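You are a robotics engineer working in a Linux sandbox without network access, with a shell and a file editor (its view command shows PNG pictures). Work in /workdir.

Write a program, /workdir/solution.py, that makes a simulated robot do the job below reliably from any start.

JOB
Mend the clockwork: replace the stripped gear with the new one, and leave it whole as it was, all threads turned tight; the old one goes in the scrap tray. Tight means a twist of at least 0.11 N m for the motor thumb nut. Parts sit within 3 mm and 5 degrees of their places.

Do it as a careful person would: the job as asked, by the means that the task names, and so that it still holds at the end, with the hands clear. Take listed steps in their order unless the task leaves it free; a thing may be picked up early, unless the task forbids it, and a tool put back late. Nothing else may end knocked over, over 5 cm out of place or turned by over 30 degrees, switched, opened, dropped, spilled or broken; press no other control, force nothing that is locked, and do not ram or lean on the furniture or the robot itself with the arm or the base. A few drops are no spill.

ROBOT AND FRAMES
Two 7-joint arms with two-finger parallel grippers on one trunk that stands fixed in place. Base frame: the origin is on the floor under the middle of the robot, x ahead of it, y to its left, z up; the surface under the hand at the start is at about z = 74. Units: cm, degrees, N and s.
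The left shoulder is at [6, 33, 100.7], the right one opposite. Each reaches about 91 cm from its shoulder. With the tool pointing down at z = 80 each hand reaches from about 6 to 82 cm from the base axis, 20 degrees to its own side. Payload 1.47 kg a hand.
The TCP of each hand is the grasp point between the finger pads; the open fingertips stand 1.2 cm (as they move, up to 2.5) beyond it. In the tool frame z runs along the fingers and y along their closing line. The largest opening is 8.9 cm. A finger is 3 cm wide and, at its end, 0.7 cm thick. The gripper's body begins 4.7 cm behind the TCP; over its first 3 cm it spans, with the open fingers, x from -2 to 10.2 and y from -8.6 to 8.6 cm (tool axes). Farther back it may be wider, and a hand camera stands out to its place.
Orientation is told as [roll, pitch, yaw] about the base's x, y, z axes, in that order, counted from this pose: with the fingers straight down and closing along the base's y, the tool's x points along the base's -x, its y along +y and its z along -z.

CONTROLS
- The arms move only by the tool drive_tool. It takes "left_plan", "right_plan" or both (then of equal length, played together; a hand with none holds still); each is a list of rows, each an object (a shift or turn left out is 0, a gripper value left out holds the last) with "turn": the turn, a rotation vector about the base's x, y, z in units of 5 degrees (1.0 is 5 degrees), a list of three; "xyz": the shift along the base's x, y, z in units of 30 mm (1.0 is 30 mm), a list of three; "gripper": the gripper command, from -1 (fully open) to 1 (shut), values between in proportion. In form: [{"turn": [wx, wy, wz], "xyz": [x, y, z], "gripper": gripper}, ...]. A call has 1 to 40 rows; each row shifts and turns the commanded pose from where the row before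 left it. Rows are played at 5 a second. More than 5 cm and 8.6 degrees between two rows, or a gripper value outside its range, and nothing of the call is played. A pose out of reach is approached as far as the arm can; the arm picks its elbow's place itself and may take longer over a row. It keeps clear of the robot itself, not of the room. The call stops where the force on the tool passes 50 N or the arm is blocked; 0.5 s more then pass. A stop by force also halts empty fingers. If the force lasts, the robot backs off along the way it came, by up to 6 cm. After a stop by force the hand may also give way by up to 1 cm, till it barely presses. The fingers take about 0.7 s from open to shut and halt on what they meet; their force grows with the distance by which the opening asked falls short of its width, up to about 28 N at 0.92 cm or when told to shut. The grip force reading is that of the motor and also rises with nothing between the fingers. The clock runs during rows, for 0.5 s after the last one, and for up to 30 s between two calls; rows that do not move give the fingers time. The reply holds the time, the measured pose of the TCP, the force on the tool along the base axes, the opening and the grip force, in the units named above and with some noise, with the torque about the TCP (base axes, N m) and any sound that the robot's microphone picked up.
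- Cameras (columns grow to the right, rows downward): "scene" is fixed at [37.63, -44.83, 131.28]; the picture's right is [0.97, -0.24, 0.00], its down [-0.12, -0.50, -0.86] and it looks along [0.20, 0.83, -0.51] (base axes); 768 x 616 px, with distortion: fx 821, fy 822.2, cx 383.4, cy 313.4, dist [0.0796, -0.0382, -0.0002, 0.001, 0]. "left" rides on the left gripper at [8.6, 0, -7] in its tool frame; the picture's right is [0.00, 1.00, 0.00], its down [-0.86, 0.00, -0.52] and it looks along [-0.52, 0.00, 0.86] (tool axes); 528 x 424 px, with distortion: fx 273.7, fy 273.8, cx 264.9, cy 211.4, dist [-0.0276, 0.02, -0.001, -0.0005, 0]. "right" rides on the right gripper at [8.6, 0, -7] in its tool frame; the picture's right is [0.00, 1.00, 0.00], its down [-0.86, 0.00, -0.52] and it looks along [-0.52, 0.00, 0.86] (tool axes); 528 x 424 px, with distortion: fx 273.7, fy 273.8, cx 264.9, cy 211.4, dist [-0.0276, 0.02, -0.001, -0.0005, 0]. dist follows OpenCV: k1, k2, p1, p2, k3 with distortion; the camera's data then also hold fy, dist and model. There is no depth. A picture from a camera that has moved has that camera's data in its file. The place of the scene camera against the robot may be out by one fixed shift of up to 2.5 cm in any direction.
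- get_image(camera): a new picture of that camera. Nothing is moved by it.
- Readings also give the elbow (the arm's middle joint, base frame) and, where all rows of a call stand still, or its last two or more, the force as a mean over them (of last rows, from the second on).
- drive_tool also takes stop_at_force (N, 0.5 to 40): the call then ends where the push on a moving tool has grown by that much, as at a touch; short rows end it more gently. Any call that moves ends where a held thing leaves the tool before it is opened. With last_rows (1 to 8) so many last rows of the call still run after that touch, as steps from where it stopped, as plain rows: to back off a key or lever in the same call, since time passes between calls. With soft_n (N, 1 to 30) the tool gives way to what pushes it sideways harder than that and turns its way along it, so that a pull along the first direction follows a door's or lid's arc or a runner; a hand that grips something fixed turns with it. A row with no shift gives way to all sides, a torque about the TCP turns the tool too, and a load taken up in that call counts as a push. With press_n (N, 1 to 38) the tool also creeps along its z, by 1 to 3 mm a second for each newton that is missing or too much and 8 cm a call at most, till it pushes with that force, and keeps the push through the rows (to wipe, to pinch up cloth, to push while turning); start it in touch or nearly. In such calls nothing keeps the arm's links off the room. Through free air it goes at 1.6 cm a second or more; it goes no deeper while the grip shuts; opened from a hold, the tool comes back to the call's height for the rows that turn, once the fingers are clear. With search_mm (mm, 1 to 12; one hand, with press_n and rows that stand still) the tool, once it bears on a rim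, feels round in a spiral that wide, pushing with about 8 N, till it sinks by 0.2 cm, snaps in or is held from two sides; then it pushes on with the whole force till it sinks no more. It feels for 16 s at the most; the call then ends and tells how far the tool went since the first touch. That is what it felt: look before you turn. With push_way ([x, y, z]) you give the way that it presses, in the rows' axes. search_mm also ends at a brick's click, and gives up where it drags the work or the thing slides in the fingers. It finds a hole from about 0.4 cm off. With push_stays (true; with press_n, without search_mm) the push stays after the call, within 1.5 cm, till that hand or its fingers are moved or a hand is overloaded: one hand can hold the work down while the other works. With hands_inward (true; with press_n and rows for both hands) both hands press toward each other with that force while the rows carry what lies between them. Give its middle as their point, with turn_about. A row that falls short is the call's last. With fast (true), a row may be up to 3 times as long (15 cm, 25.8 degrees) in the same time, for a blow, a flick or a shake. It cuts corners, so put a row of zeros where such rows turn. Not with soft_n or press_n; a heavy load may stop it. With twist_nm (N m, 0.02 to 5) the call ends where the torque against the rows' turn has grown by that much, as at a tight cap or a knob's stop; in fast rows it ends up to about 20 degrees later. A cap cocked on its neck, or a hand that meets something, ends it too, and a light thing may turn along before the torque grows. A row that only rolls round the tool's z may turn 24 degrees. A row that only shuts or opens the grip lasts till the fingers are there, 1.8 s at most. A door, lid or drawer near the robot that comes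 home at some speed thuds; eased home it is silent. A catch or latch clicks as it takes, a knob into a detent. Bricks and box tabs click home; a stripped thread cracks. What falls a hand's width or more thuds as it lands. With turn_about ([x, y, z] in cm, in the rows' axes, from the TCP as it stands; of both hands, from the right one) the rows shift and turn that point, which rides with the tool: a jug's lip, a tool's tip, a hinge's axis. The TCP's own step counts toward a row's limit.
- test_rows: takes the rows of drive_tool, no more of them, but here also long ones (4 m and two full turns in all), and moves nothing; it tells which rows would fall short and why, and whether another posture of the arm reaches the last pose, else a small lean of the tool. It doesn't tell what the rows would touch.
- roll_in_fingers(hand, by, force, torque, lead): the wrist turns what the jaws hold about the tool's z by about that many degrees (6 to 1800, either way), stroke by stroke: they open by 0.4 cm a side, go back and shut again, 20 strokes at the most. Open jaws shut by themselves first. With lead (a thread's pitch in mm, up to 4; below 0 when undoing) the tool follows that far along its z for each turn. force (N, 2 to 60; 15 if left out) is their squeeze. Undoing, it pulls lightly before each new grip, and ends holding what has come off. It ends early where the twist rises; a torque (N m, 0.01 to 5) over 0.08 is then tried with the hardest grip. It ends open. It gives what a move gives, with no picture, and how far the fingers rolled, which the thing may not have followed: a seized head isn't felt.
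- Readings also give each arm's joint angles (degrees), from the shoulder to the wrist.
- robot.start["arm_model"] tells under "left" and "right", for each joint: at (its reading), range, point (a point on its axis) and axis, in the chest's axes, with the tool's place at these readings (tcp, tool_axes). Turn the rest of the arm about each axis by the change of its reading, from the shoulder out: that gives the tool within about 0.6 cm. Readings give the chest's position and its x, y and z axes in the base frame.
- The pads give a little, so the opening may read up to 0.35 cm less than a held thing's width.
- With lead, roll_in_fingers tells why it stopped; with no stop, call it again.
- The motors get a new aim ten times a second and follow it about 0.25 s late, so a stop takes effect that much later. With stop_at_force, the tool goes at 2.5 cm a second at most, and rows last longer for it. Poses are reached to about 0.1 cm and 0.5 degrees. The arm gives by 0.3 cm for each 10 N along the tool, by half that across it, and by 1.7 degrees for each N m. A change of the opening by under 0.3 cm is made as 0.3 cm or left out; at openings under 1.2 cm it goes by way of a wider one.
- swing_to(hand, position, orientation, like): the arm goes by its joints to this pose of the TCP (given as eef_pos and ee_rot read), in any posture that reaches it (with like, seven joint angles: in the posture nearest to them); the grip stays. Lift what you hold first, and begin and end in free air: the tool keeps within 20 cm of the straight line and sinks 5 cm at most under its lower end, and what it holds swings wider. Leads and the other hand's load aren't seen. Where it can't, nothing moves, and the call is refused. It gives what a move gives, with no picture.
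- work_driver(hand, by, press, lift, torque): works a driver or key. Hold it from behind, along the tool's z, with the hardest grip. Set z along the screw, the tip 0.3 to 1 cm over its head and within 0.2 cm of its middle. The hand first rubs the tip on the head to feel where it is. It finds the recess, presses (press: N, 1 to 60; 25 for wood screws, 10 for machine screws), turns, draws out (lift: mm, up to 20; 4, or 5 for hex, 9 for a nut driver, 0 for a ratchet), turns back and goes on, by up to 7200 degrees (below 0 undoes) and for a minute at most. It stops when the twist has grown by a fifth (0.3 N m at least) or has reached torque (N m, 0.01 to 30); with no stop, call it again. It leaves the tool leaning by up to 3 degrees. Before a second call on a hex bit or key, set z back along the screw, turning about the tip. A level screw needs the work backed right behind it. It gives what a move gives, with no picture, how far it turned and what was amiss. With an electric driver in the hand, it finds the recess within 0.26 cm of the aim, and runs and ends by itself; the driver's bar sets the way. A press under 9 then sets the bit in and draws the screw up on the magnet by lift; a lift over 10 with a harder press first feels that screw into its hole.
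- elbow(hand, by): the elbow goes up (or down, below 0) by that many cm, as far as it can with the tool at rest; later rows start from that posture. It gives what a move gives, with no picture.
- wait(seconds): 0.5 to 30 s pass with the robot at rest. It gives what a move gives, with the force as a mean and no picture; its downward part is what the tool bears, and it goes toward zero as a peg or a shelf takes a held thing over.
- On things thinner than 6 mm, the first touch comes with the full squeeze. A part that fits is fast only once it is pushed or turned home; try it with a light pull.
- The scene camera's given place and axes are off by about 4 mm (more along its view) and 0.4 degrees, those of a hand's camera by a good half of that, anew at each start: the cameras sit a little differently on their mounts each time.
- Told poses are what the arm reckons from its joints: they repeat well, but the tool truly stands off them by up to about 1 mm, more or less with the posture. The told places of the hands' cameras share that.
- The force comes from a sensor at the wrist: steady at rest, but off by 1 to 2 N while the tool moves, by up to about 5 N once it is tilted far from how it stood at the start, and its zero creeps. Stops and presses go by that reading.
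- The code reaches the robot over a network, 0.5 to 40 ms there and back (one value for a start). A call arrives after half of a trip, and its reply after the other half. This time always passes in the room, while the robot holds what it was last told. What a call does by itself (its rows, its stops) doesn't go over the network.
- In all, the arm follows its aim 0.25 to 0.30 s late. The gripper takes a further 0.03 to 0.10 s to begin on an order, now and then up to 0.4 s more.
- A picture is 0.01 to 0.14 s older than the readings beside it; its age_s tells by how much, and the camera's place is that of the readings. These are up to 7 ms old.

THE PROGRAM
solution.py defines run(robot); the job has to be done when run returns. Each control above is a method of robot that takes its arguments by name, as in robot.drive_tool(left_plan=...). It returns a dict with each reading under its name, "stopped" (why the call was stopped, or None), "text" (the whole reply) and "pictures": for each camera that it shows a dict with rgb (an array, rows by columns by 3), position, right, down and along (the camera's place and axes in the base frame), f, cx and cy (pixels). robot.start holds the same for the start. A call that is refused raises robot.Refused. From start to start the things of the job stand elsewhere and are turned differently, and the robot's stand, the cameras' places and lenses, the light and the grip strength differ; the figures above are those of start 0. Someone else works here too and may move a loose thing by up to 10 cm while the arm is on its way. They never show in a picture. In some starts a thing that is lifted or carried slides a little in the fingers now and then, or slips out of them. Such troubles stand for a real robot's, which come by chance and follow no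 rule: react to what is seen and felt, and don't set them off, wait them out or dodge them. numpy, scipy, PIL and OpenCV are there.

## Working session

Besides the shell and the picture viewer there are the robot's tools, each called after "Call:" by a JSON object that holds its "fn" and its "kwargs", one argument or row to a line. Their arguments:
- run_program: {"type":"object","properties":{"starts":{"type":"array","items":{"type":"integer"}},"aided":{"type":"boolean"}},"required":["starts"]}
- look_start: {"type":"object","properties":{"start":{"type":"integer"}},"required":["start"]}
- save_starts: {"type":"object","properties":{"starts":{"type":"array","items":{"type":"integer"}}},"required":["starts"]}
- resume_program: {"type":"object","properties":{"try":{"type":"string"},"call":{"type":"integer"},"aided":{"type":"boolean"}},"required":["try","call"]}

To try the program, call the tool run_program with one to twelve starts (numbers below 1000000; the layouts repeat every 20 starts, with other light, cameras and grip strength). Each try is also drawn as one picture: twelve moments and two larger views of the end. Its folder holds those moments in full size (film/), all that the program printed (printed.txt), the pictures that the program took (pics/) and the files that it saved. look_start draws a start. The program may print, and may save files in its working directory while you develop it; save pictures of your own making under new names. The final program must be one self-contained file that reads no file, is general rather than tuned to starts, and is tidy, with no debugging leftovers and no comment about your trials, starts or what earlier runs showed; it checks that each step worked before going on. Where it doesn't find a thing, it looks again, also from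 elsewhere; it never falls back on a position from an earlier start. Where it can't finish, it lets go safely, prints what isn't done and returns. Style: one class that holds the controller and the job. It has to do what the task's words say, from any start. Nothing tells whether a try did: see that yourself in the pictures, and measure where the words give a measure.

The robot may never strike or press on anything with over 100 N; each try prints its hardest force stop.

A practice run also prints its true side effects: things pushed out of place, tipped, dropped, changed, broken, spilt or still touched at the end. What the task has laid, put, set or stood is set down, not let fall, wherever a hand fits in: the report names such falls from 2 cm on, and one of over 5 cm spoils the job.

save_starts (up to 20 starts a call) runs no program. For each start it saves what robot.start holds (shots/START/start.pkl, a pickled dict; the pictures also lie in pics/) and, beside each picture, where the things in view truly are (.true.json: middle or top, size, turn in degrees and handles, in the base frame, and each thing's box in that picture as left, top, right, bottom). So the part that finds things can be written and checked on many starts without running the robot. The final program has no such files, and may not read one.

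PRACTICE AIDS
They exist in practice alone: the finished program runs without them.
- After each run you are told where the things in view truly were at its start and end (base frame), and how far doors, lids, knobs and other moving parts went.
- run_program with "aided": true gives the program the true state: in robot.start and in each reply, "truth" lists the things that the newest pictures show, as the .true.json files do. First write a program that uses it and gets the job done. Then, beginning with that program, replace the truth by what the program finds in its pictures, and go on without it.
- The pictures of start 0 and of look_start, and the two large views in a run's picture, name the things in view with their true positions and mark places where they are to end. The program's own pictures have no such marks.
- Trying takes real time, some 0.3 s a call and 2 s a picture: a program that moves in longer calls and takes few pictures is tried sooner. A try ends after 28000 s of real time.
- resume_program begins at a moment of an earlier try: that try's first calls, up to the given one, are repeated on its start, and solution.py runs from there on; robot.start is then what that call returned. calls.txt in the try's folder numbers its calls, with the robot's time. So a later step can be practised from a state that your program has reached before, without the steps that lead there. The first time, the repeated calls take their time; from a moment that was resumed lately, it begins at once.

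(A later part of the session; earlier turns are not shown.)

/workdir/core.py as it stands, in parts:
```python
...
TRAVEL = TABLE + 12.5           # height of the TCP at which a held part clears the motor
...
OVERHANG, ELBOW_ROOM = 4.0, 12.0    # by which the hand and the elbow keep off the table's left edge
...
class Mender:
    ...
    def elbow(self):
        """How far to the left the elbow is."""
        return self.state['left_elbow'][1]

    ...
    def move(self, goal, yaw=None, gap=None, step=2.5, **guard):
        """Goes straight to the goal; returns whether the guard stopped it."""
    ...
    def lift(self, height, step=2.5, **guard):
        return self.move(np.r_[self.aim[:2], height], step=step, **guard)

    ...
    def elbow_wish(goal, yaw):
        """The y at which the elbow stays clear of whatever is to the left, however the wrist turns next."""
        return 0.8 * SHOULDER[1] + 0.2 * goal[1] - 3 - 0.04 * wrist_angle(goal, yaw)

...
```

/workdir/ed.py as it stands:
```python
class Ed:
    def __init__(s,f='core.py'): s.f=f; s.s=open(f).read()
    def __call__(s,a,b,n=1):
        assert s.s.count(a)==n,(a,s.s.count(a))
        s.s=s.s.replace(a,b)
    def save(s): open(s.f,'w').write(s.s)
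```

```bash
cd /workdir && python3 - <<'EOF'
from ed import Ed
rep=Ed()
rep('''        for stop in stops:
            legs = int(np.abs((stop - self.aim) / [15, 15, 30, 65, 20, 20, 20]).max()) + 1
            for aim in np.linspace(self.aim, stop, legs + 1)[1:]:
                self.lean, before = aim[4:], self.elbow
                self.move(aim[:3], aim[3], gap)
                if self.elbow + max(self.elbow - before, 0) > self.left_edge - ELBOW_ROOM:
                    self.tuck_elbow()
        outward = self.elbow - self.elbow_wish(goal, yaw)
        if np.linalg.norm(tilt) < 30 and outward < -9:
            self.state = self.robot.elbow(hand='left', by=2)
        elif outward > 5 and (not self.held or self.elbow > self.left_edge - 1.5 * ELBOW_ROOM):
            self.tuck_elbow()
''','''        for stop in stops:
            self.cross(stop, gap)
        outward = self.state['left_elbow'][1] - self.elbow_wish(goal, yaw)
        if np.linalg.norm(tilt) < 30 and outward < -9:
            self.state = self.robot.elbow(hand='left', by=2)
        elif outward > 5 and (not self.held or self.elbow_room < 11):
            self.tuck_elbow()
''')
rep('''    def travel(self, goal, yaw, gap=None, tilt=None):''','''    def cross(self, end, gap):
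        """Goes straight to an aim in free air, in legs so short that the elbow cannot wander out of its room."""
        share = 0
        while share < 1:
            way = end - self.aim
            share = min(max(self.elbow_room, 6) / max(np.linalg.norm(way * ELBOW_DRIFT), 1), 1)
            aim = self.aim + share * way
            self.lean = aim[4:]
            self.move(aim[:3], aim[3], gap)
            if self.elbow_room < 7:
                self.tuck_elbow()

    def travel(self, goal, yaw, gap=None, tilt=None):''')
rep('''    def elbow(self):
        """How far to the left the elbow is."""
        return self.state['left_elbow'][1]
''','''    def elbow_room(self):
        """How far the elbow may yet go to the left."""
        return self.left_edge - ELBOW_MARGIN - self.state['left_elbow'][1]
''')
rep('''        goal = self.aim[:3].copy()
        self.lift(max(goal[2], TRAVEL + 6))
''','''        goal = self.aim[:3].copy()
        self.free_elbow()
        self.lift(max(goal[2], TRAVEL + 6))
''')
rep('''    def tuck_elbow(self):''','''    def free_elbow(self):
        """Raises the elbow, and so brings it inward, if it is far out to the left."""
        if self.elbow_room < 5:
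            self.state = self.robot.elbow(hand='left', by=8)

    def tuck_elbow(self):''')
rep('''        if self.elbow > self.left_edge - ELBOW_ROOM:
            self.state = self.robot.elbow(hand='left', by=8)
''','''        self.free_elbow()
''')
rep("""OVERHANG, ELBOW_ROOM = 4.0, 12.0    # by which the hand and the elbow keep off the table's left edge

""","")
rep("""STILL = {'xyz': [0, 0, 0]}
""","""HAND_MARGIN, ELBOW_MARGIN = 4.0, 7.0    # by which they keep off the table's left edge
ELBOW_DRIFT = np.array([2, 2, 0.6, 0.15, 0.6, 0.6, 0.6])    # how far the elbow may wander for each unit of a move
STILL = {'xyz': [0, 0, 0]}
""")
rep("OVERHANG","HAND_MARGIN")
rep.save()
EOF
grep -n "jaws shut to 0.72" -B22 runs/022_start56/log.txt | cut -c1-175;  grep -n "jaws shut to 0.0" -B12 runs/022_start17/log.txt | cut -c1-175; grep -c detour runs/022*/log.txt
```

```text
442-#392 drive_tool/roll/run_down 644.9 [45.25, 5.38, 82.88] [0.2, 0.1, 48.8] F [-1.0, -1.0, -0.3] T 0.17 g 1.84 27.9 el 21 j7 -109  
443-#393 drive_tool/roll/run_down 645.7 [45.26, 5.39, 82.88] [0.2, 0.1, 44.7] F [-0.6, -0.6, -0.5] T 0.22 g 1.84 28.3 el 21 j7 -113  
444-   > stop at 2163 [-0.09, 0.17, 0.22]
445-#394 drive_tool/roll/regrip 649.1 [45.28, 5.37, 82.9] [0.4, 0.0, -96.5] F [-0.5, -0.7, -0.5] T 0.03 g 2.56 0.0 el 11 j7 82  
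446-#395 drive_tool/set_jaws/close_on 650.2 [45.27, 5.37, 82.89] [0.4, 0.0, -96.6] F [-1.4, -0.6, 0.3] T 0.0 g 1.88 27.7 el 11 j7 82  
447-#396 drive_tool/roll/tighten 651.0 [45.26, 5.36, 82.89] [0.3, 0.0, -100.3] F [-1.1, -0.7, -0.3] T 0.15 g 1.84 28.5 el 11 j7 79  
448-#397 drive_tool/roll/tighten 651.8 [45.26, 5.37, 82.89] [0.3, 0.0, -104.1] F [-0.5, -1.2, -0.2] T 0.2 g 1.84 27.6 el 11 j7 75  
449-   > tight 0.2 2
450-#398 drive_tool/set_jaws/let_go 652.8 [45.27, 5.37, 82.89] [0.3, 0.0, -104.6] F [-0.4, -0.8, -0.3] T 0.03 g 3.08 0.1 el 11 j7 75  
451-#399 drive_tool/move/lift 654.0 [45.25, 5.37, 84.91] [0.3, -0.1, -104.6] F [-0.3, -0.7, -0.2] T 0.02 g 3.08 0.1 el 12 j7 76  
452-#400 drive_tool/move/lift 655.0 [45.22, 5.41, 86.5] [0.3, 0.0, -104.6] F [-0.3, -0.7, -0.5] T 0.02 g 3.08 0.1 el 12 j7 77  
453-#401 drive_tool/move/travel 656.2 [45.34, 5.46, 86.49] [0.3, 0.0, -88.6] F [-0.7, -0.7, -0.7] T 0.02 g 3.08 0.1 el 11 j7 91  
454-#402 PIC 45 approach/check_seat/screw_on
455-   > spot first thumb nut 0.96 [45.25  5.28  0.  ]
456-#403 drive_tool/move/travel 658.1 [37.46, -2.46, 86.5] [0.0, 0.0, -89.2] F [-0.8, -0.7, -0.4] T 0.02 g 3.08 0.0 el 12 j7 103  
457-#404 PIC 46 find/pick_up/screw_on
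458-   > spot second thumb nut 0.97 [37.47 -2.53  0.  ]
459-#405 drive_tool/move/travel 659.3 [37.46, -2.47, 86.5] [0.0, 0.0, -89.7] F [-0.6, -0.3, -0.6] T 0.02 g 3.08 0.0 el 12 j7 102  
460-#406 drive_tool/move/grasp 660.7 [37.47, -2.48, 79.07] [0.0, 0.0, -89.7] F [-0.6, -1.0, -0.3] T 0.02 g 3.08 0.0 el 10 j7 98  
461-#407 drive_tool/move/lower 663.5 [37.5, -2.47, 76.77] [0.0, 0.0, -89.7] F [-0.2, -0.9, -0.3] T 0.02 g 3.08 0.0 el 9 j7 97  
462-#408 drive_tool/set_jaws/close_on 664.4 [37.5, -2.47, 76.77] [0.0, 0.0, -89.7] F [-0.2, -0.7, -0.2] T 0.02 g 0.72 0.1 el 9 j7 97  
463-#409 drive_tool/set_jaws/close_on 665.4 [37.5, -2.48, 76.77] [0.0, 0.0, -89.7] F [-0.2, -0.8, -0.2] T 0.02 g 3.04 0.0 el 9 j7 97  
464:   > SETBACK the jaws shut to 0.72 cm on the second thumb nut
265-#240 drive_tool/set_jaws/let_go 392.5 [48.05, 39.97, 78.12] [-0.1, 0.1, -86.7] F [-0.2, 0.0, -0.1] T 0.0 g 2.51 0.0 el 25 j7 59  
266-#241 drive_tool/move/lift 393.6 [48.04, 39.96, 80.17] [0.0, 0.0, -86.7] F [-0.1, -0.2, -0.1] T -0.01 g 2.51 0.0 el 26 j7 62  
267-#242 drive_tool/move/lift 395.0 [48.08, 39.97, 86.48] [-0.2, -0.4, -86.7] F [-0.1, -0.4, -0.1] T 0.0 g 2.51 0.0 el 30 j7 74  
268-#243 drive_tool/move/travel 397.0 [54.92, 29.04, 86.45] [-0.2, -0.3, -88.4] F [0.1, -0.1, 0.1] T 0.0 g 2.51 0.1 el 23 j7 77  
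269-#244 drive_tool/move/travel 399.0 [61.8, 18.18, 86.46] [-0.3, -0.2, -89.8] F [0.2, 0.1, 0.1] T -0.01 g 2.51 0.0 el 18 j7 84  
270-#245 PIC 25 find/pick_up/fit
271-   > spot new gear 0.93 [62.02 18.21  0.  ]
272-#246 drive_tool/move/travel 400.1 [61.9, 18.31, 86.5] [-0.3, -0.2, -90.2] F [0.2, -0.3, -0.1] T 0.0 g 2.51 0.1 el 18 j7 83  
273-#247 drive_tool/move/grasp 401.4 [61.84, 18.31, 79.99] [-0.3, -0.2, -90.2] F [0.1, -0.1, 0.2] T 0.01 g 2.51 0.0 el 17 j7 81  
274-#248 drive_tool/move/lower 404.2 [61.83, 18.32, 77.64] [-0.3, -0.2, -90.2] F [0.0, -0.5, 0.4] T 0.0 g 2.51 0.0 el 17 j7 80  
275-#249 drive_tool/set_jaws/close_on 405.3 [61.82, 18.37, 77.73] [-0.3, -0.2, -90.2] F [-0.1, -0.6, 0.3] T 0.0 g 0.0 22.2 el 17 j7 80  
276-#250 drive_tool/set_jaws/close_on 406.3 [61.82, 18.37, 77.73] [-0.3, -0.2, -90.2] F [0.2, -0.5, 0.2] T 0.0 g 2.48 0.0 el 17 j7 80  
277:   > SETBACK the jaws shut to 0.0 cm on the new gear
runs/022_start14/log.txt:1
runs/022_start15/log.txt:0
runs/022_start17/log.txt:2
runs/022_start19/log.txt:0
runs/022_start49/log.txt:0
runs/022_start51/log.txt:0
runs/022_start56/log.txt:0
```

```bash
cd /workdir && sed -i 's/^SEED=0/SEED=1/' dev/inject.py && python3 mk.py dev/inject.py && python3 -c "import solution"
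```

```text
(no output)
```

Call:
{"fn": "run_program", "kwargs": {
  "starts": [9,16,29,56,0,1,2,3,4,25,26,27],
  "aided": true
}}

```text
start 9: the program ran to its end; ended at 795 s after 486 calls; force stops 0; side effects: none; picture: runs/023_start9/film.png
truly, at the start (base frame, cm): red spring barrel middle [49.1, 14.2, 77.5], turned -90.0 degrees; steel double gear middle [45.3, 14.2, 78.5], turned -90.0 degrees; new gear middle [50.8, 24.4, 75.1], turned 167.0 degrees; green governor middle [45.3, 8.3, 79.0], turned -90.0 degrees; yellow motor cover middle [45.3, 11.6, 79.6], turned -90.0 degrees; motor winder middle [49.1, 14.2, 80.5], turned -90.0 degrees; motor thumb nut middle [45.3, 17.8, 80.8], turned -90.0 degrees; motor thumb nut middle [45.3, 5.4, 80.8], turned -90.0 degrees; stripped gear middle [45.3, 11.2, 78.8], turned -90.0 degrees; scrap tray top [39.8, 35.1, 74.4], turned 48.0 degrees; motor base middle [45.3, 11.6, 77.7], turned -90.0 degrees; clockwork leaflet middle [70.3, -1.5, 87.3], turned -90.0 degrees; red wheelset middle [52.3, -15.9, 76.6], turned -90.0 degrees; boiler collar middle [43.3, -14.5, 74.4], turned -90.0 degrees; green boiler middle [35.8, -17.7, 76.3], turned -90.0 degrees; red wheelset middle [52.3, -21.5, 76.6], turned -90.0 degrees
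truly, at the end (base frame, cm): red spring barrel middle [49.0, 14.2, 77.5], turned -90.0 degrees; steel double gear middle [45.2, 14.2, 78.5], turned -90.0 degrees; new gear middle [45.3, 11.2, 78.8], turned 159.0 degrees; green governor middle [45.3, 8.3, 79.0], turned -90.0 degrees; yellow motor cover middle [45.3, 11.6, 79.6], turned -90.0 degrees; motor winder middle [49.0, 14.2, 80.5], turned -90.0 degrees; motor thumb nut middle [45.2, 17.8, 80.8], turned 108.0 degrees; motor thumb nut middle [45.3, 5.4, 80.8], turned 122.0 degrees; stripped gear middle [40.5, 35.6, 75.5], turned -132.0 degrees; scrap tray top [39.8, 35.1, 74.4], turned 48.0 degrees; scrap tray middle [39.8, 35.1, 75.1], turned 48.0 degrees; steel whistle middle [27.8, -27.5, 75.2], turned -90.0 degrees; brass steam dome middle [35.8, -28.5, 75.0], turned -90.0 degrees; white lantern middle [34.8, -32.5, 75.1], turned -90.0 degrees; white lantern middle [27.8, -32.5, 75.1], turned -90.0 degrees; green boiler middle [35.8, -17.7, 76.3], turned -90.0 degrees
INJECT cover at [-0.  -1.2  8.9] 
the cover slipped out of the fingers
the posture was kept: it found no way there; nothing moved
the posture was kept: it found no way there; nothing moved
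the posture was kept: it found no way there; nothing moved
the posture was kept: it found no way there; nothing moved
the posture was kept: it found no way there; nothing moved
the posture was kept: it found no way there; nothing moved
INJECT new gear at [ 5.5 12.8  5.3] refit
the new gear slipped out of the fingers
INJECT second thumb nut at [ -8.  -13.9   3.8] refit
the second thumb nut slipped out of the fingers
The clockwork is mended.

start 16: the program ran to its end; ended at 773 s after 476 calls; force stops 0; side effects: none; picture: runs/023_start16/film.png
truly, at the start (base frame, cm): red spring barrel middle [49.1, 14.2, 77.5], turned -90.0 degrees; steel double gear middle [45.3, 14.2, 78.5], turned -90.0 degrees; new gear middle [49.3, 24.7, 75.1], turned -139.0 degrees; green governor middle [45.3, 8.3, 79.0], turned -90.0 degrees; yellow motor cover middle [45.3, 11.6, 79.6], turned -90.0 degrees; motor winder middle [49.1, 14.2, 80.5], turned -90.0 degrees; motor thumb nut middle [45.3, 17.8, 80.8], turned -90.0 degrees; motor thumb nut middle [45.3, 5.4, 80.8], turned -90.0 degrees; stripped gear middle [45.3, 11.2, 78.8], turned -90.0 degrees; scrap tray top [34.6, 28.1, 74.4], turned -80.0 degrees; motor base middle [45.3, 11.6, 77.7], turned -90.0 degrees; clockwork leaflet middle [66.4, 13.3, 87.3], turned -94.0 degrees; red wheelset middle [52.3, -15.9, 76.6], turned -90.0 degrees; boiler collar middle [43.3, -14.5, 74.4], turned -90.0 degrees; green boiler middle [35.8, -17.7, 76.3], turned -90.0 degrees; red wheelset middle [52.3, -21.5, 76.6], turned -90.0 degrees
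truly, at the end (base frame, cm): red spring barrel middle [49.0, 14.2, 77.5], turned -90.0 degrees; steel double gear middle [45.2, 14.2, 78.5], turned -90.0 degrees; new gear middle [45.2, 11.3, 78.8], turned -139.0 degrees; green governor middle [45.2, 8.4, 79.0], turned 2.0 degrees; yellow motor cover middle [45.2, 11.6, 79.6], turned -90.0 degrees; motor winder middle [49.0, 14.2, 80.5], turned -90.0 degrees; motor thumb nut middle [45.3, 17.9, 80.8], turned 103.0 degrees; motor thumb nut middle [45.2, 5.5, 80.8], turned 131.0 degrees; stripped gear middle [34.7, 28.2, 75.5], turned -94.0 degrees; scrap tray top [34.6, 28.1, 74.4], turned -81.0 degrees; scrap tray middle [34.6, 28.1, 75.1], turned -81.0 degrees; motor base middle [45.2, 11.7, 77.7], turned -90.0 degrees; steel whistle middle [27.8, -27.5, 75.2], turned -90.0 degrees; brass steam dome middle [35.8, -28.5, 75.0], turned -90.0 degrees; white lantern middle [34.8, -32.5, 75.1], turned -90.0 degrees; white lantern middle [27.8, -32.5, 75.1], turned -90.0 degrees
INJECT first thumb nut at [ -1.  -13.7  12.5] 
the first thumb nut slipped out of the fingers
INJECT stripped gear at [-0.  -0.4  7.7] 
the stripped gear slipped out of the fingers
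the jaws shut to 1.41 cm on the governor
the posture was kept: it found no way there; nothing moved
INJECT second thumb nut at [ -8.  -14.    3.8] refit
the second thumb nut slipped out of the fingers
The clockwork is mended.

start 29: the program ran to its end; ended at 1014 s after 598 calls; force stops 0; side effects: none; picture: runs/023_start29/film.png
truly, at the start (base frame, cm): red spring barrel middle [49.1, 14.2, 77.5], turned -90.0 degrees; steel double gear middle [45.3, 14.2, 78.5], turned -90.0 degrees; new gear middle [50.8, 24.4, 75.1], turned 167.0 degrees; green governor middle [45.3, 8.3, 79.0], turned -90.0 degrees; yellow motor cover middle [45.3, 11.6, 79.6], turned -90.0 degrees; motor winder middle [49.1, 14.2, 80.5], turned -90.0 degrees; motor thumb nut middle [45.3, 17.8, 80.8], turned -90.0 degrees; motor thumb nut middle [45.3, 5.4, 80.8], turned -90.0 degrees; stripped gear middle [45.3, 11.2, 78.8], turned -90.0 degrees; scrap tray top [39.8, 35.1, 74.4], turned 48.0 degrees; scrap tray middle [39.8, 35.1, 75.1], turned 48.0 degrees; motor base middle [45.3, 11.6, 77.7], turned -90.0 degrees; clockwork leaflet middle [70.3, -1.5, 87.3], turned -90.0 degrees; red wheelset middle [52.3, -15.9, 76.6], turned -90.0 degrees; boiler collar middle [43.3, -14.5, 74.4], turned -90.0 degrees; green boiler middle [35.8, -17.7, 76.3], turned -90.0 degrees
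truly, at the end (base frame, cm): red spring barrel middle [49.1, 14.2, 77.5], turned -90.0 degrees; steel double gear middle [45.3, 14.3, 78.5], turned -90.0 degrees; new gear middle [45.3, 11.3, 78.8], turned 165.0 degrees; yellow motor cover middle [45.3, 11.7, 79.6], turned -90.0 degrees; motor winder middle [49.1, 14.2, 80.5], turned -90.0 degrees; motor thumb nut middle [45.3, 17.9, 80.8], turned 4.0 degrees; motor thumb nut middle [45.2, 5.5, 80.8], turned 124.0 degrees; stripped gear middle [39.7, 35.2, 75.5], turned -93.0 degrees; scrap tray top [39.8, 35.1, 74.4], turned 48.0 degrees; scrap tray middle [39.8, 35.1, 75.1], turned 48.0 degrees; steel whistle middle [27.8, -27.5, 75.2], turned -90.0 degrees; brass steam dome middle [35.8, -28.5, 75.0], turned -90.0 degrees; white lantern middle [34.8, -32.5, 75.1], turned -90.0 degrees; white lantern middle [27.8, -32.5, 75.1], turned -90.0 degrees; motor base middle [45.3, 11.7, 77.7], turned -90.0 degrees; green boiler middle [35.8, -17.7, 76.3], turned -90.0 degrees
INJECT second thumb nut at [-4.5 -5.1 12.5] 
the second thumb nut slipped out of the fingers
INJECT cover at [-0.  -1.2  8.5] 
the cover slipped out of the fingers
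the posture was kept: it found no way there; nothing moved
INJECT second thumb nut at [-0.9  3.8 12.5] refit
the second thumb nut slipped out of the fingers
the fingers met something on their way to the second thumb nut
the fingers met something on their way to the second thumb nut
the fingers met something on their way to the second thumb nut
the fingers met something on their way to the second thumb nut
the fingers met something on their way to the second thumb nut
The clockwork is mended.

start 56: the program ran to its end; ended at 1138 s after 680 calls; force stops 0; side effects: none; picture: runs/023_start56/film.png
truly, at the start (base frame, cm): red spring barrel middle [49.1, 14.2, 77.5], turned -90.0 degrees; steel double gear middle [45.3, 14.2, 78.5], turned -90.0 degrees; new gear middle [49.3, 24.8, 75.1], turned -139.0 degrees; green governor middle [45.3, 8.3, 79.0], turned -90.0 degrees; yellow motor cover middle [45.3, 11.6, 79.6], turned -90.0 degrees; motor winder middle [49.1, 14.2, 80.5], turned -90.0 degrees; motor thumb nut middle [45.3, 17.8, 80.8], turned -90.0 degrees; motor thumb nut middle [45.3, 5.4, 80.8], turned -90.0 degrees; stripped gear middle [45.3, 11.2, 78.8], turned -90.0 degrees; scrap tray top [34.6, 28.1, 74.4], turned -80.0 degrees; red wheelset middle [52.3, -15.9, 76.6], turned -90.0 degrees; boiler collar middle [43.3, -14.5, 74.4], turned -90.0 degrees; scrap tray middle [34.6, 28.1, 75.1], turned -80.0 degrees; green boiler middle [35.8, -17.7, 76.3], turned -90.0 degrees; red wheelset middle [52.3, -21.5, 76.6], turned -90.0 degrees; motor base middle [45.3, 11.6, 77.7], turned -90.0 degrees
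truly, at the end (base frame, cm): red spring barrel middle [49.1, 14.2, 77.5], turned -90.0 degrees; steel double gear middle [45.3, 14.2, 78.5], turned -90.0 degrees; new gear middle [45.3, 11.3, 78.8], turned -142.0 degrees; yellow motor cover middle [45.4, 11.6, 79.6], turned -90.0 degrees; motor winder middle [49.1, 14.2, 80.5], turned -90.0 degrees; motor thumb nut middle [37.4, -2.8, 75.0], turned 180.0 degrees; motor thumb nut middle [45.4, 5.4, 80.8], turned 124.0 degrees; stripped gear middle [34.7, 28.4, 75.5], turned -93.0 degrees; scrap tray top [34.6, 28.1, 74.4], turned -80.0 degrees; boiler collar middle [43.3, -14.5, 74.4], turned -90.0 degrees; motor base middle [45.3, 11.6, 77.7], turned -90.0 degrees; green boiler middle [35.8, -17.7, 76.3], turned -90.0 degrees; red buffer beam middle [27.8, -14.0, 74.5], turned -90.0 degrees; red wheelset middle [52.3, -15.9, 76.6], turned -90.0 degrees; boiler collar middle [43.3, -20.7, 74.4], turned -90.0 degrees; red buffer beam middle [27.8, -20.5, 74.5], turned -90.0 degrees
the governor slipped out of the fingers
INJECT governor at [ 0.  -3.3  7.8] 
the governor slipped out of the fingers
the posture was kept: it found no way there; nothing moved
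the posture was kept: it found no way there; nothing moved
the posture was kept: it found no way there; nothing moved
INJECT new gear at [ 4.  13.1  7.6] refit
the new gear slipped out of the fingers
INJECT second thumb nut at [ -7.1 -11.8  12.5] refit
the second thumb nut slipped out of the fingers
the arm fell short of its goal
the arm fell short of its goal
the arm fell short of its goal
the arm fell short of its goal
the second thumb nut slipped out of the fingers
the arm fell short of its goal
the arm fell short of its goal
Not done: tighten the second thumb nut; see the stripped gear in the tray

start 0: the program ran to its end; ended at 977 s after 557 calls; force stops 0; side effects: none; picture: runs/023_start0/film.png
truly, at the start (base frame, cm): red spring barrel middle [69.1, 14.2, 77.5], turned -90.0 degrees; steel double gear middle [65.3, 14.2, 78.5], turned -90.0 degrees; new gear middle [60.7, 35.3, 75.1], turned -82.0 degrees; yellow motor cover middle [65.3, 11.6, 79.6], turned -90.0 degrees; motor winder middle [69.1, 14.2, 80.5], turned -90.0 degrees; motor thumb nut middle [65.3, 17.8, 80.8], turned -90.0 degrees; motor thumb nut middle [65.3, 5.4, 80.8], turned -90.0 degrees; stripped gear middle [65.3, 11.2, 78.8], turned -90.0 degrees; scrap tray top [51.8, 27.0, 74.4], turned -90.0 degrees; red buffer beam middle [47.8, -14.0, 74.5], turned -90.0 degrees; green boiler middle [55.8, -17.7, 76.3], turned -90.0 degrees; boiler collar middle [63.3, -14.5, 74.4], turned -90.0 degrees; motor base middle [65.3, 11.6, 77.7], turned -90.0 degrees; red buffer beam middle [47.8, -20.5, 74.5], turned -90.0 degrees; boiler collar middle [63.3, -20.7, 74.4], turned -90.0 degrees; red wheelset middle [72.3, -15.9, 76.6], turned -90.0 degrees
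truly, at the end (base frame, cm): red spring barrel middle [69.1, 14.2, 77.5], turned -90.0 degrees; steel double gear middle [65.3, 14.2, 78.5], turned -90.0 degrees; new gear middle [65.3, 11.2, 78.8], turned 163.0 degrees; yellow motor cover middle [65.3, 11.6, 79.6], turned -90.0 degrees; motor winder middle [69.1, 14.1, 80.5], turned -90.0 degrees; motor thumb nut middle [65.3, 17.8, 80.8], turned -82.0 degrees; motor thumb nut middle [65.3, 5.4, 80.8], turned 105.0 degrees; stripped gear middle [51.9, 27.2, 75.5], turned -90.0 degrees; scrap tray top [51.8, 27.0, 74.4], turned -90.0 degrees; scrap tray middle [51.8, 27.0, 75.1], turned -90.0 degrees; motor base middle [65.3, 11.6, 77.7], turned -90.0 degrees; steel whistle middle [47.8, -27.5, 75.2], turned -90.0 degrees; white lantern middle [47.8, -32.5, 75.1], turned -90.0 degrees; red buffer beam middle [47.8, -20.5, 74.5], turned -90.0 degrees; clockwork leaflet middle [86.2, 19.3, 87.3], turned -92.0 degrees; red buffer beam middle [47.8, -14.0, 74.5], turned -90.0 degrees
INJECT first thumb nut at [ -3.  -12.1   5.5] 
the first thumb nut slipped out of the fingers
INJECT cover at [-0.  -1.2 12.5] 
the cover slipped out of the fingers
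the governor slipped out of the fingers
INJECT new gear at [-4.1 21.7 12.5] refit
the new gear slipped out of the fingers
the second thumb nut slipped out of the fingers
The clockwork is mended.

start 1: the program ran to its end; ended at 700 s after 423 calls; force stops 0; side effects: none; picture: runs/023_start1/film.png
truly, at the start (base frame, cm): red spring barrel middle [59.1, 14.2, 77.5], turned -90.0 degrees; steel double gear middle [55.3, 14.2, 78.5], turned -90.0 degrees; new gear middle [61.5, 32.0, 75.1], turned -127.0 degrees; green governor middle [55.3, 8.3, 79.0], turned -90.0 degrees; yellow motor cover middle [55.3, 11.6, 79.6], turned -90.0 degrees; motor winder middle [59.1, 14.2, 80.5], turned -90.0 degrees; motor thumb nut middle [55.3, 17.8, 80.8], turned -90.0 degrees; motor thumb nut middle [55.3, 5.4, 80.8], turned -90.0 degrees; stripped gear middle [55.3, 11.2, 78.8], turned -90.0 degrees; scrap tray top [47.0, 32.4, 74.4], turned 106.0 degrees; scrap tray middle [47.0, 32.4, 75.1], turned 106.0 degrees; motor base middle [55.3, 11.6, 77.7], turned -90.0 degrees; green boiler middle [45.8, -17.7, 76.3], turned -90.0 degrees; boiler collar middle [53.3, -14.5, 74.4], turned -90.0 degrees; red buffer beam middle [37.8, -14.0, 74.5], turned -90.0 degrees; red wheelset middle [62.3, -15.9, 76.6], turned -90.0 degrees
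truly, at the end (base frame, cm): red spring barrel middle [59.1, 14.2, 77.5], turned -90.0 degrees; steel double gear middle [55.3, 14.2, 78.5], turned -90.0 degrees; new gear middle [55.3, 11.2, 78.8], turned -114.0 degrees; green governor middle [55.3, 8.3, 79.0], turned -90.0 degrees; yellow motor cover middle [55.3, 11.6, 79.6], turned -90.0 degrees; motor winder middle [59.1, 14.2, 80.5], turned -90.0 degrees; motor thumb nut middle [55.3, 17.8, 80.8], turned 103.0 degrees; motor thumb nut middle [55.2, 5.4, 80.8], turned 120.0 degrees; stripped gear middle [47.1, 32.7, 75.5], turned -87.0 degrees; scrap tray top [47.0, 32.4, 74.4], turned 106.0 degrees; scrap tray middle [47.0, 32.4, 75.1], turned 106.0 degrees; motor base middle [55.3, 11.6, 77.7], turned -90.0 degrees; steel whistle middle [37.8, -27.5, 75.2], turned -90.0 degrees; white lantern middle [37.8, -32.5, 75.1], turned -90.0 degrees; red buffer beam middle [37.8, -20.5, 74.5], turned -90.0 degrees; white lantern middle [44.8, -32.5, 75.1], turned -90.0 degrees
INJECT second thumb nut at [-6.2 -9.5 12.5] 
the second thumb nut slipped out of the fingers
INJECT cover at [-0.  -1.2  8.4] 
the cover slipped out of the fingers
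INJECT new gear at [ 6.2 20.4 12.5] refit
the new gear slipped out of the fingers
The clockwork is mended.

start 2: the program ran to its end; ended at 787 s after 455 calls; force stops 0; side effects: none; picture: runs/023_start2/film.png
truly, at the start (base frame, cm): red spring barrel middle [49.1, 19.2, 77.5], turned -90.0 degrees; steel double gear middle [45.3, 19.2, 78.5], turned -90.0 degrees; new gear middle [40.4, 39.2, 75.1], turned 39.0 degrees; green governor middle [45.3, 13.3, 79.0], turned -90.0 degrees; yellow motor cover middle [45.3, 16.6, 79.6], turned -90.0 degrees; motor winder middle [49.1, 19.2, 80.5], turned -90.0 degrees; motor thumb nut middle [45.3, 22.8, 80.8], turned -90.0 degrees; motor thumb nut middle [45.3, 10.4, 80.8], turned -90.0 degrees; stripped gear middle [45.3, 16.2, 78.8], turned -90.0 degrees; scrap tray top [31.8, 32.0, 74.4], turned -90.0 degrees; red wheelset middle [52.3, -10.9, 76.6], turned -90.0 degrees; boiler collar middle [43.3, -9.5, 74.4], turned -90.0 degrees; scrap tray middle [31.8, 32.0, 75.1], turned -90.0 degrees; motor base middle [45.3, 16.6, 77.7], turned -90.0 degrees; green boiler middle [35.8, -12.7, 76.3], turned -90.0 degrees; red wheelset middle [52.3, -16.5, 76.6], turned -90.0 degrees
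truly, at the end (base frame, cm): red spring barrel middle [49.0, 19.3, 77.5], turned -89.0 degrees; steel double gear middle [45.2, 19.3, 78.5], turned -90.0 degrees; new gear middle [45.2, 16.3, 78.8], turned 39.0 degrees; yellow motor cover middle [45.3, 16.7, 79.6], turned -89.0 degrees; motor winder middle [49.0, 19.3, 80.5], turned -89.0 degrees; motor thumb nut middle [45.2, 22.9, 80.8], turned 180.0 degrees; motor thumb nut middle [45.3, 10.5, 80.8], turned 129.0 degrees; stripped gear middle [31.9, 32.3, 75.5], turned -90.0 degrees; scrap tray top [31.8, 32.0, 74.4], turned -90.0 degrees; scrap tray middle [31.8, 32.0, 75.1], turned -90.0 degrees; motor base middle [45.3, 16.7, 77.7], turned -89.0 degrees; white lantern middle [34.8, -27.5, 75.1], turned -90.0 degrees; white lantern middle [27.8, -27.5, 75.1], turned -90.0 degrees; steel whistle middle [27.8, -22.5, 75.2], turned -90.0 degrees; brass steam dome middle [35.8, -23.5, 75.0], turned -90.0 degrees; engine frame middle [30.3, -41.5, 78.5], turned -90.0 degrees
INJECT second thumb nut at [-3.  -1.2 12.5] 
the second thumb nut slipped out of the fingers
INJECT first thumb nut at [ 0.1 -6.2 11.1] refit
the first thumb nut slipped out of the fingers
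INJECT second thumb nut at [ -8.  -14.1   4.3] refit
the second thumb nut slipped out of the fingers
The clockwork is mended.

start 3: the program ran to its end; ended at 768 s after 469 calls; force stops 0; side effects: none; picture: runs/023_start3/film.png
truly, at the start (base frame, cm): red spring barrel middle [49.1, 14.2, 77.5], turned -90.0 degrees; steel double gear middle [45.3, 14.2, 78.5], turned -90.0 degrees; new gear middle [58.5, 5.6, 75.1], turned -136.0 degrees; green governor middle [45.3, 8.3, 79.0], turned -90.0 degrees; yellow motor cover middle [45.3, 11.6, 79.6], turned -90.0 degrees; motor winder middle [49.1, 14.2, 80.5], turned -90.0 degrees; motor thumb nut middle [45.3, 17.8, 80.8], turned -90.0 degrees; motor thumb nut middle [45.3, 5.4, 80.8], turned -90.0 degrees; stripped gear middle [45.3, 11.2, 78.8], turned -90.0 degrees; scrap tray top [50.7, 29.5, 74.4], turned 157.0 degrees; green boiler middle [35.8, -17.7, 76.3], turned -90.0 degrees; boiler collar middle [43.3, -14.5, 74.4], turned -90.0 degrees; scrap tray middle [50.7, 29.5, 75.1], turned 157.0 degrees; red wheelset middle [52.3, -15.9, 76.6], turned -90.0 degrees; red buffer beam middle [27.8, -14.0, 74.5], turned -90.0 degrees; boiler collar middle [43.3, -20.7, 74.4], turned -90.0 degrees
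truly, at the end (base frame, cm): red spring barrel middle [49.1, 14.3, 77.5], turned -90.0 degrees; steel double gear middle [45.3, 14.4, 78.5], turned -90.0 degrees; new gear middle [45.3, 11.3, 78.8], turned -137.0 degrees; green governor middle [45.3, 8.5, 79.0], turned -91.0 degrees; yellow motor cover middle [45.3, 11.8, 79.6], turned -90.0 degrees; motor winder middle [49.1, 14.3, 80.5], turned -90.0 degrees; motor thumb nut middle [45.3, 18.0, 80.8], turned 107.0 degrees; motor thumb nut middle [45.3, 5.6, 80.8], turned 124.0 degrees; stripped gear middle [50.9, 29.8, 75.5], turned -83.0 degrees; scrap tray top [50.7, 29.5, 74.4], turned 157.0 degrees; scrap tray middle [50.7, 29.5, 75.1], turned 157.0 degrees; motor base middle [45.3, 11.8, 77.7], turned -90.0 degrees; clockwork leaflet middle [74.7, 19.7, 87.3], turned -85.0 degrees; steel whistle middle [27.8, -27.5, 75.2], turned -90.0 degrees; brass steam dome middle [35.8, -28.5, 75.0], turned -90.0 degrees; white lantern middle [34.8, -32.5, 75.1], turned -90.0 degrees
INJECT cover at [-0.1 -1.2 10.5] 
the cover slipped out of the fingers
INJECT new gear at [13.1 -6.  10.1] refit
the new gear slipped out of the fingers
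the fingers met something on their way to the cover
INJECT second thumb nut at [ -7.9 -14.    3.3] refit
the second thumb nut slipped out of the fingers
The clockwork is mended.

start 4: the program ran to its end; ended at 809 s after 467 calls; force stops 0; side effects: none; picture: runs/023_start4/film.png
truly, at the start (base frame, cm): red spring barrel middle [59.1, 24.2, 77.5], turned -90.0 degrees; steel double gear middle [55.3, 24.2, 78.5], turned -90.0 degrees; new gear middle [50.8, 43.1, 75.1], turned 119.0 degrees; yellow motor cover middle [55.3, 21.6, 79.6], turned -90.0 degrees; motor winder middle [59.1, 24.2, 80.5], turned -90.0 degrees; motor thumb nut middle [55.3, 27.8, 80.8], turned -90.0 degrees; motor thumb nut middle [55.3, 15.4, 80.8], turned -90.0 degrees; stripped gear middle [55.3, 21.2, 78.8], turned -90.0 degrees; scrap tray top [41.8, 37.0, 74.4], turned -90.0 degrees; green boiler middle [45.8, -7.7, 76.3], turned -90.0 degrees; boiler collar middle [53.3, -4.5, 74.4], turned -90.0 degrees; red buffer beam middle [37.8, -4.0, 74.5], turned -90.0 degrees; red wheelset middle [62.3, -5.9, 76.6], turned -90.0 degrees; boiler collar middle [53.3, -10.7, 74.4], turned -90.0 degrees; red buffer beam middle [37.8, -10.5, 74.5], turned -90.0 degrees; scrap tray middle [41.8, 37.0, 75.1], turned -90.0 degrees
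truly, at the end (base frame, cm): red spring barrel middle [59.1, 24.2, 77.5], turned -90.0 degrees; steel double gear middle [55.3, 24.2, 78.5], turned -90.0 degrees; new gear middle [55.3, 21.2, 78.8], turned 117.0 degrees; yellow motor cover middle [55.3, 21.6, 79.6], turned -90.0 degrees; motor winder middle [59.1, 24.2, 80.5], turned -90.0 degrees; motor thumb nut middle [55.3, 27.8, 80.8], turned 97.0 degrees; motor thumb nut middle [55.3, 15.4, 80.8], turned 111.0 degrees; stripped gear middle [41.9, 37.2, 75.5], turned -90.0 degrees; scrap tray top [41.8, 37.0, 74.4], turned -90.0 degrees; scrap tray middle [41.8, 37.0, 75.1], turned -90.0 degrees; motor base middle [55.3, 21.6, 77.7], turned -90.0 degrees; engine frame middle [40.3, -36.5, 78.5], turned -90.0 degrees; white lantern middle [37.8, -22.5, 75.1], turned -90.0 degrees; steel whistle middle [37.8, -17.5, 75.2], turned -90.0 degrees; white lantern middle [44.8, -22.5, 75.1], turned -90.0 degrees; brass steam dome middle [45.8, -18.5, 75.0], turned -90.0 degrees
INJECT stripped gear at [-0.  -0.4 12.5] 
the stripped gear slipped out of the fingers
INJECT first thumb nut at [-0.  -6.3 12.5] refit
the first thumb nut slipped out of the fingers
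the jaws shut to 0.71 cm on the second thumb nut
INJECT second thumb nut at [-16.9 -14.4  10.5] refit
the second thumb nut slipped out of the fingers
The clockwork is mended.

start 25: the program ran to its end; ended at 936 s after 551 calls; force stops 0; side effects: none; picture: runs/023_start25/film.png
truly, at the start (base frame, cm): red spring barrel middle [59.1, 14.2, 77.5], turned -90.0 degrees; steel double gear middle [55.3, 14.2, 78.5], turned -90.0 degrees; new gear middle [36.8, 25.2, 75.1], turned -147.0 degrees; yellow motor cover middle [55.3, 11.6, 79.6], turned -90.0 degrees; motor winder middle [59.1, 14.2, 80.5], turned -90.0 degrees; motor thumb nut middle [55.3, 17.8, 80.8], turned -90.0 degrees; motor thumb nut middle [55.3, 5.4, 80.8], turned -90.0 degrees; stripped gear middle [55.3, 11.2, 78.8], turned -90.0 degrees; scrap tray top [62.5, 30.8, 74.4], turned -150.0 degrees; motor base middle [55.3, 11.6, 77.7], turned -90.0 degrees; scrap tray middle [62.5, 30.8, 75.1], turned -150.0 degrees; green boiler middle [45.8, -17.7, 76.3], turned -90.0 degrees; boiler collar middle [53.3, -14.5, 74.4], turned -90.0 degrees; red buffer beam middle [37.8, -14.0, 74.5], turned -90.0 degrees; red wheelset middle [62.3, -15.9, 76.6], turned -90.0 degrees; boiler collar middle [53.3, -20.7, 74.4], turned -90.0 degrees
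truly, at the end (base frame, cm): red spring barrel middle [59.1, 14.2, 77.5], turned -90.0 degrees; steel double gear middle [55.3, 14.2, 78.5], turned -90.0 degrees; new gear middle [55.3, 11.2, 78.8], turned -152.0 degrees; yellow motor cover middle [55.4, 11.6, 79.6], turned -90.0 degrees; motor winder middle [59.1, 14.2, 80.5], turned -90.0 degrees; motor thumb nut middle [55.3, 17.8, 80.8], turned 17.0 degrees; motor thumb nut middle [55.3, 5.4, 80.8], turned 120.0 degrees; stripped gear middle [62.7, 31.0, 75.5], turned -90.0 degrees; scrap tray top [62.5, 30.8, 74.4], turned -150.0 degrees; scrap tray middle [62.5, 30.8, 75.1], turned -150.0 degrees; motor base middle [55.3, 11.6, 77.7], turned -90.0 degrees; steel whistle middle [37.8, -27.5, 75.2], turned -90.0 degrees; white lantern middle [37.8, -32.5, 75.1], turned -90.0 degrees; red buffer beam middle [37.8, -20.5, 74.5], turned -90.0 degrees; white lantern middle [44.8, -32.5, 75.1], turned -90.0 degrees; clockwork leaflet middle [84.3, 8.7, 87.3], turned -80.0 degrees
the jaws shut to 0.0 cm on the new gear
INJECT new gear at [-4.7  6.1 18.4] refit
the new gear slipped out of the fingers
INJECT governor at [-11.5  -1.9   4.3] refit
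the governor slipped out of the fingers
INJECT second thumb nut at [-5.4 -7.6 12.5] refit
the second thumb nut slipped out of the fingers
The clockwork is mended.

start 26: the program ran to its end; ended at 1008 s after 580 calls; force stops 0; side effects: none; picture: runs/023_start26/film.png
truly, at the start (base frame, cm): red spring barrel middle [59.1, 14.2, 77.5], turned -90.0 degrees; steel double gear middle [55.3, 14.2, 78.5], turned -90.0 degrees; new gear middle [57.7, 30.4, 75.1], turned 137.0 degrees; yellow motor cover middle [55.3, 11.6, 79.6], turned -90.0 degrees; motor winder middle [59.1, 14.2, 80.5], turned -90.0 degrees; motor thumb nut middle [55.3, 17.8, 80.8], turned -90.0 degrees; motor thumb nut middle [55.3, 5.4, 80.8], turned -90.0 degrees; stripped gear middle [55.3, 11.2, 78.8], turned -90.0 degrees; scrap tray top [45.5, 27.4, 74.4], turned 28.0 degrees; scrap tray middle [45.5, 27.4, 75.1], turned 28.0 degrees; green boiler middle [45.8, -17.7, 76.3], turned -90.0 degrees; boiler collar middle [53.3, -14.5, 74.4], turned -90.0 degrees; red buffer beam middle [37.8, -14.0, 74.5], turned -90.0 degrees; red wheelset middle [62.3, -15.9, 76.6], turned -90.0 degrees; boiler collar middle [53.3, -20.7, 74.4], turned -90.0 degrees; red buffer beam middle [37.8, -20.5, 74.5], turned -90.0 degrees
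truly, at the end (base frame, cm): red spring barrel middle [58.9, 14.2, 77.5], turned -90.0 degrees; steel double gear middle [55.1, 14.3, 78.5], turned -90.0 degrees; new gear middle [55.0, 11.2, 78.8], turned 137.0 degrees; yellow motor cover middle [55.0, 11.7, 79.6], turned -90.0 degrees; motor winder middle [58.8, 14.2, 80.5], turned -91.0 degrees; motor thumb nut middle [55.1, 17.9, 80.8], turned 111.0 degrees; motor thumb nut middle [54.9, 5.5, 80.8], turned -86.0 degrees; stripped gear middle [45.5, 27.6, 75.5], turned -88.0 degrees; scrap tray top [45.5, 27.4, 74.4], turned 28.0 degrees; scrap tray middle [45.5, 27.4, 75.1], turned 28.0 degrees; motor base middle [55.0, 11.7, 77.7], turned -91.0 degrees; steel whistle middle [37.8, -27.5, 75.2], turned -90.0 degrees; white lantern middle [37.8, -32.5, 75.1], turned -90.0 degrees; red buffer beam middle [37.8, -20.5, 74.5], turned -90.0 degrees; white lantern middle [44.8, -32.5, 75.1], turned -90.0 degrees; brass steam dome middle [45.8, -28.5, 75.0], turned -90.0 degrees
INJECT first thumb nut at [ 0.1 -6.1 12.5] 
the first thumb nut slipped out of the fingers
INJECT cover at [ 0.  -1.2  7.9] 
the cover slipped out of the fingers
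the cover slipped out of the fingers
the jaws shut to 1.41 cm on the governor
INJECT first thumb nut at [ -1.  -14.   10.5] refit
the first thumb nut slipped out of the fingers
the first thumb nut slipped out of the fingers
The clockwork is mended.

start 27: the program ran to its end; ended at 769 s after 460 calls; force stops 0; side effects: none; picture: runs/023_start27/film.png
truly, at the start (base frame, cm): red spring barrel middle [59.1, 14.2, 77.5], turned -90.0 degrees; steel double gear middle [55.3, 14.2, 78.5], turned -90.0 degrees; new gear middle [51.0, 35.8, 75.1], turned 123.0 degrees; yellow motor cover middle [55.3, 11.6, 79.6], turned -90.0 degrees; motor winder middle [59.1, 14.2, 80.5], turned -90.0 degrees; motor thumb nut middle [55.3, 17.8, 80.8], turned -90.0 degrees; motor thumb nut middle [55.3, 5.4, 80.8], turned -90.0 degrees; stripped gear middle [55.3, 11.2, 78.8], turned -90.0 degrees; scrap tray top [41.8, 27.0, 74.4], turned -90.0 degrees; motor base middle [55.3, 11.6, 77.7], turned -90.0 degrees; green boiler middle [45.8, -17.7, 76.3], turned -90.0 degrees; boiler collar middle [53.3, -14.5, 74.4], turned -90.0 degrees; scrap tray middle [41.8, 27.0, 75.1], turned -90.0 degrees; red buffer beam middle [37.8, -14.0, 74.5], turned -90.0 degrees; red wheelset middle [62.3, -15.9, 76.6], turned -90.0 degrees; boiler collar middle [53.3, -20.7, 74.4], turned -90.0 degrees
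truly, at the end (base frame, cm): red spring barrel middle [59.0, 14.2, 77.5], turned -90.0 degrees; steel double gear middle [55.2, 14.3, 78.5], turned -90.0 degrees; new gear middle [55.2, 11.3, 78.8], turned 77.0 degrees; yellow motor cover middle [55.2, 11.7, 79.6], turned -90.0 degrees; motor winder middle [59.0, 14.3, 80.5], turned -90.0 degrees; motor thumb nut middle [55.2, 17.9, 80.8], turned -28.0 degrees; motor thumb nut middle [55.2, 5.5, 80.8], turned 115.0 degrees; stripped gear middle [41.9, 27.2, 75.5], turned -90.0 degrees; scrap tray top [41.8, 27.0, 74.4], turned -90.0 degrees; scrap tray middle [41.8, 27.0, 75.1], turned -90.0 degrees; motor base middle [55.2, 11.7, 77.7], turned -90.0 degrees; steel whistle middle [37.8, -27.5, 75.2], turned -90.0 degrees; white lantern middle [37.8, -32.5, 75.1], turned -90.0 degrees; red buffer beam middle [37.8, -20.5, 74.5], turned -90.0 degrees; white lantern middle [44.8, -32.5, 75.1], turned -90.0 degrees; brass steam dome middle [45.8, -28.5, 75.0], turned -90.0 degrees
INJECT second thumb nut at [-5.3 -7.2 12.5] 
the second thumb nut slipped out of the fingers
INJECT cover at [ 0.  -1.1 12.5] 
the cover slipped out of the fingers
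INJECT second thumb nut at [ -7.9 -14.    4.3] refit
the second thumb nut slipped out of the fingers
The clockwork is mended.
```

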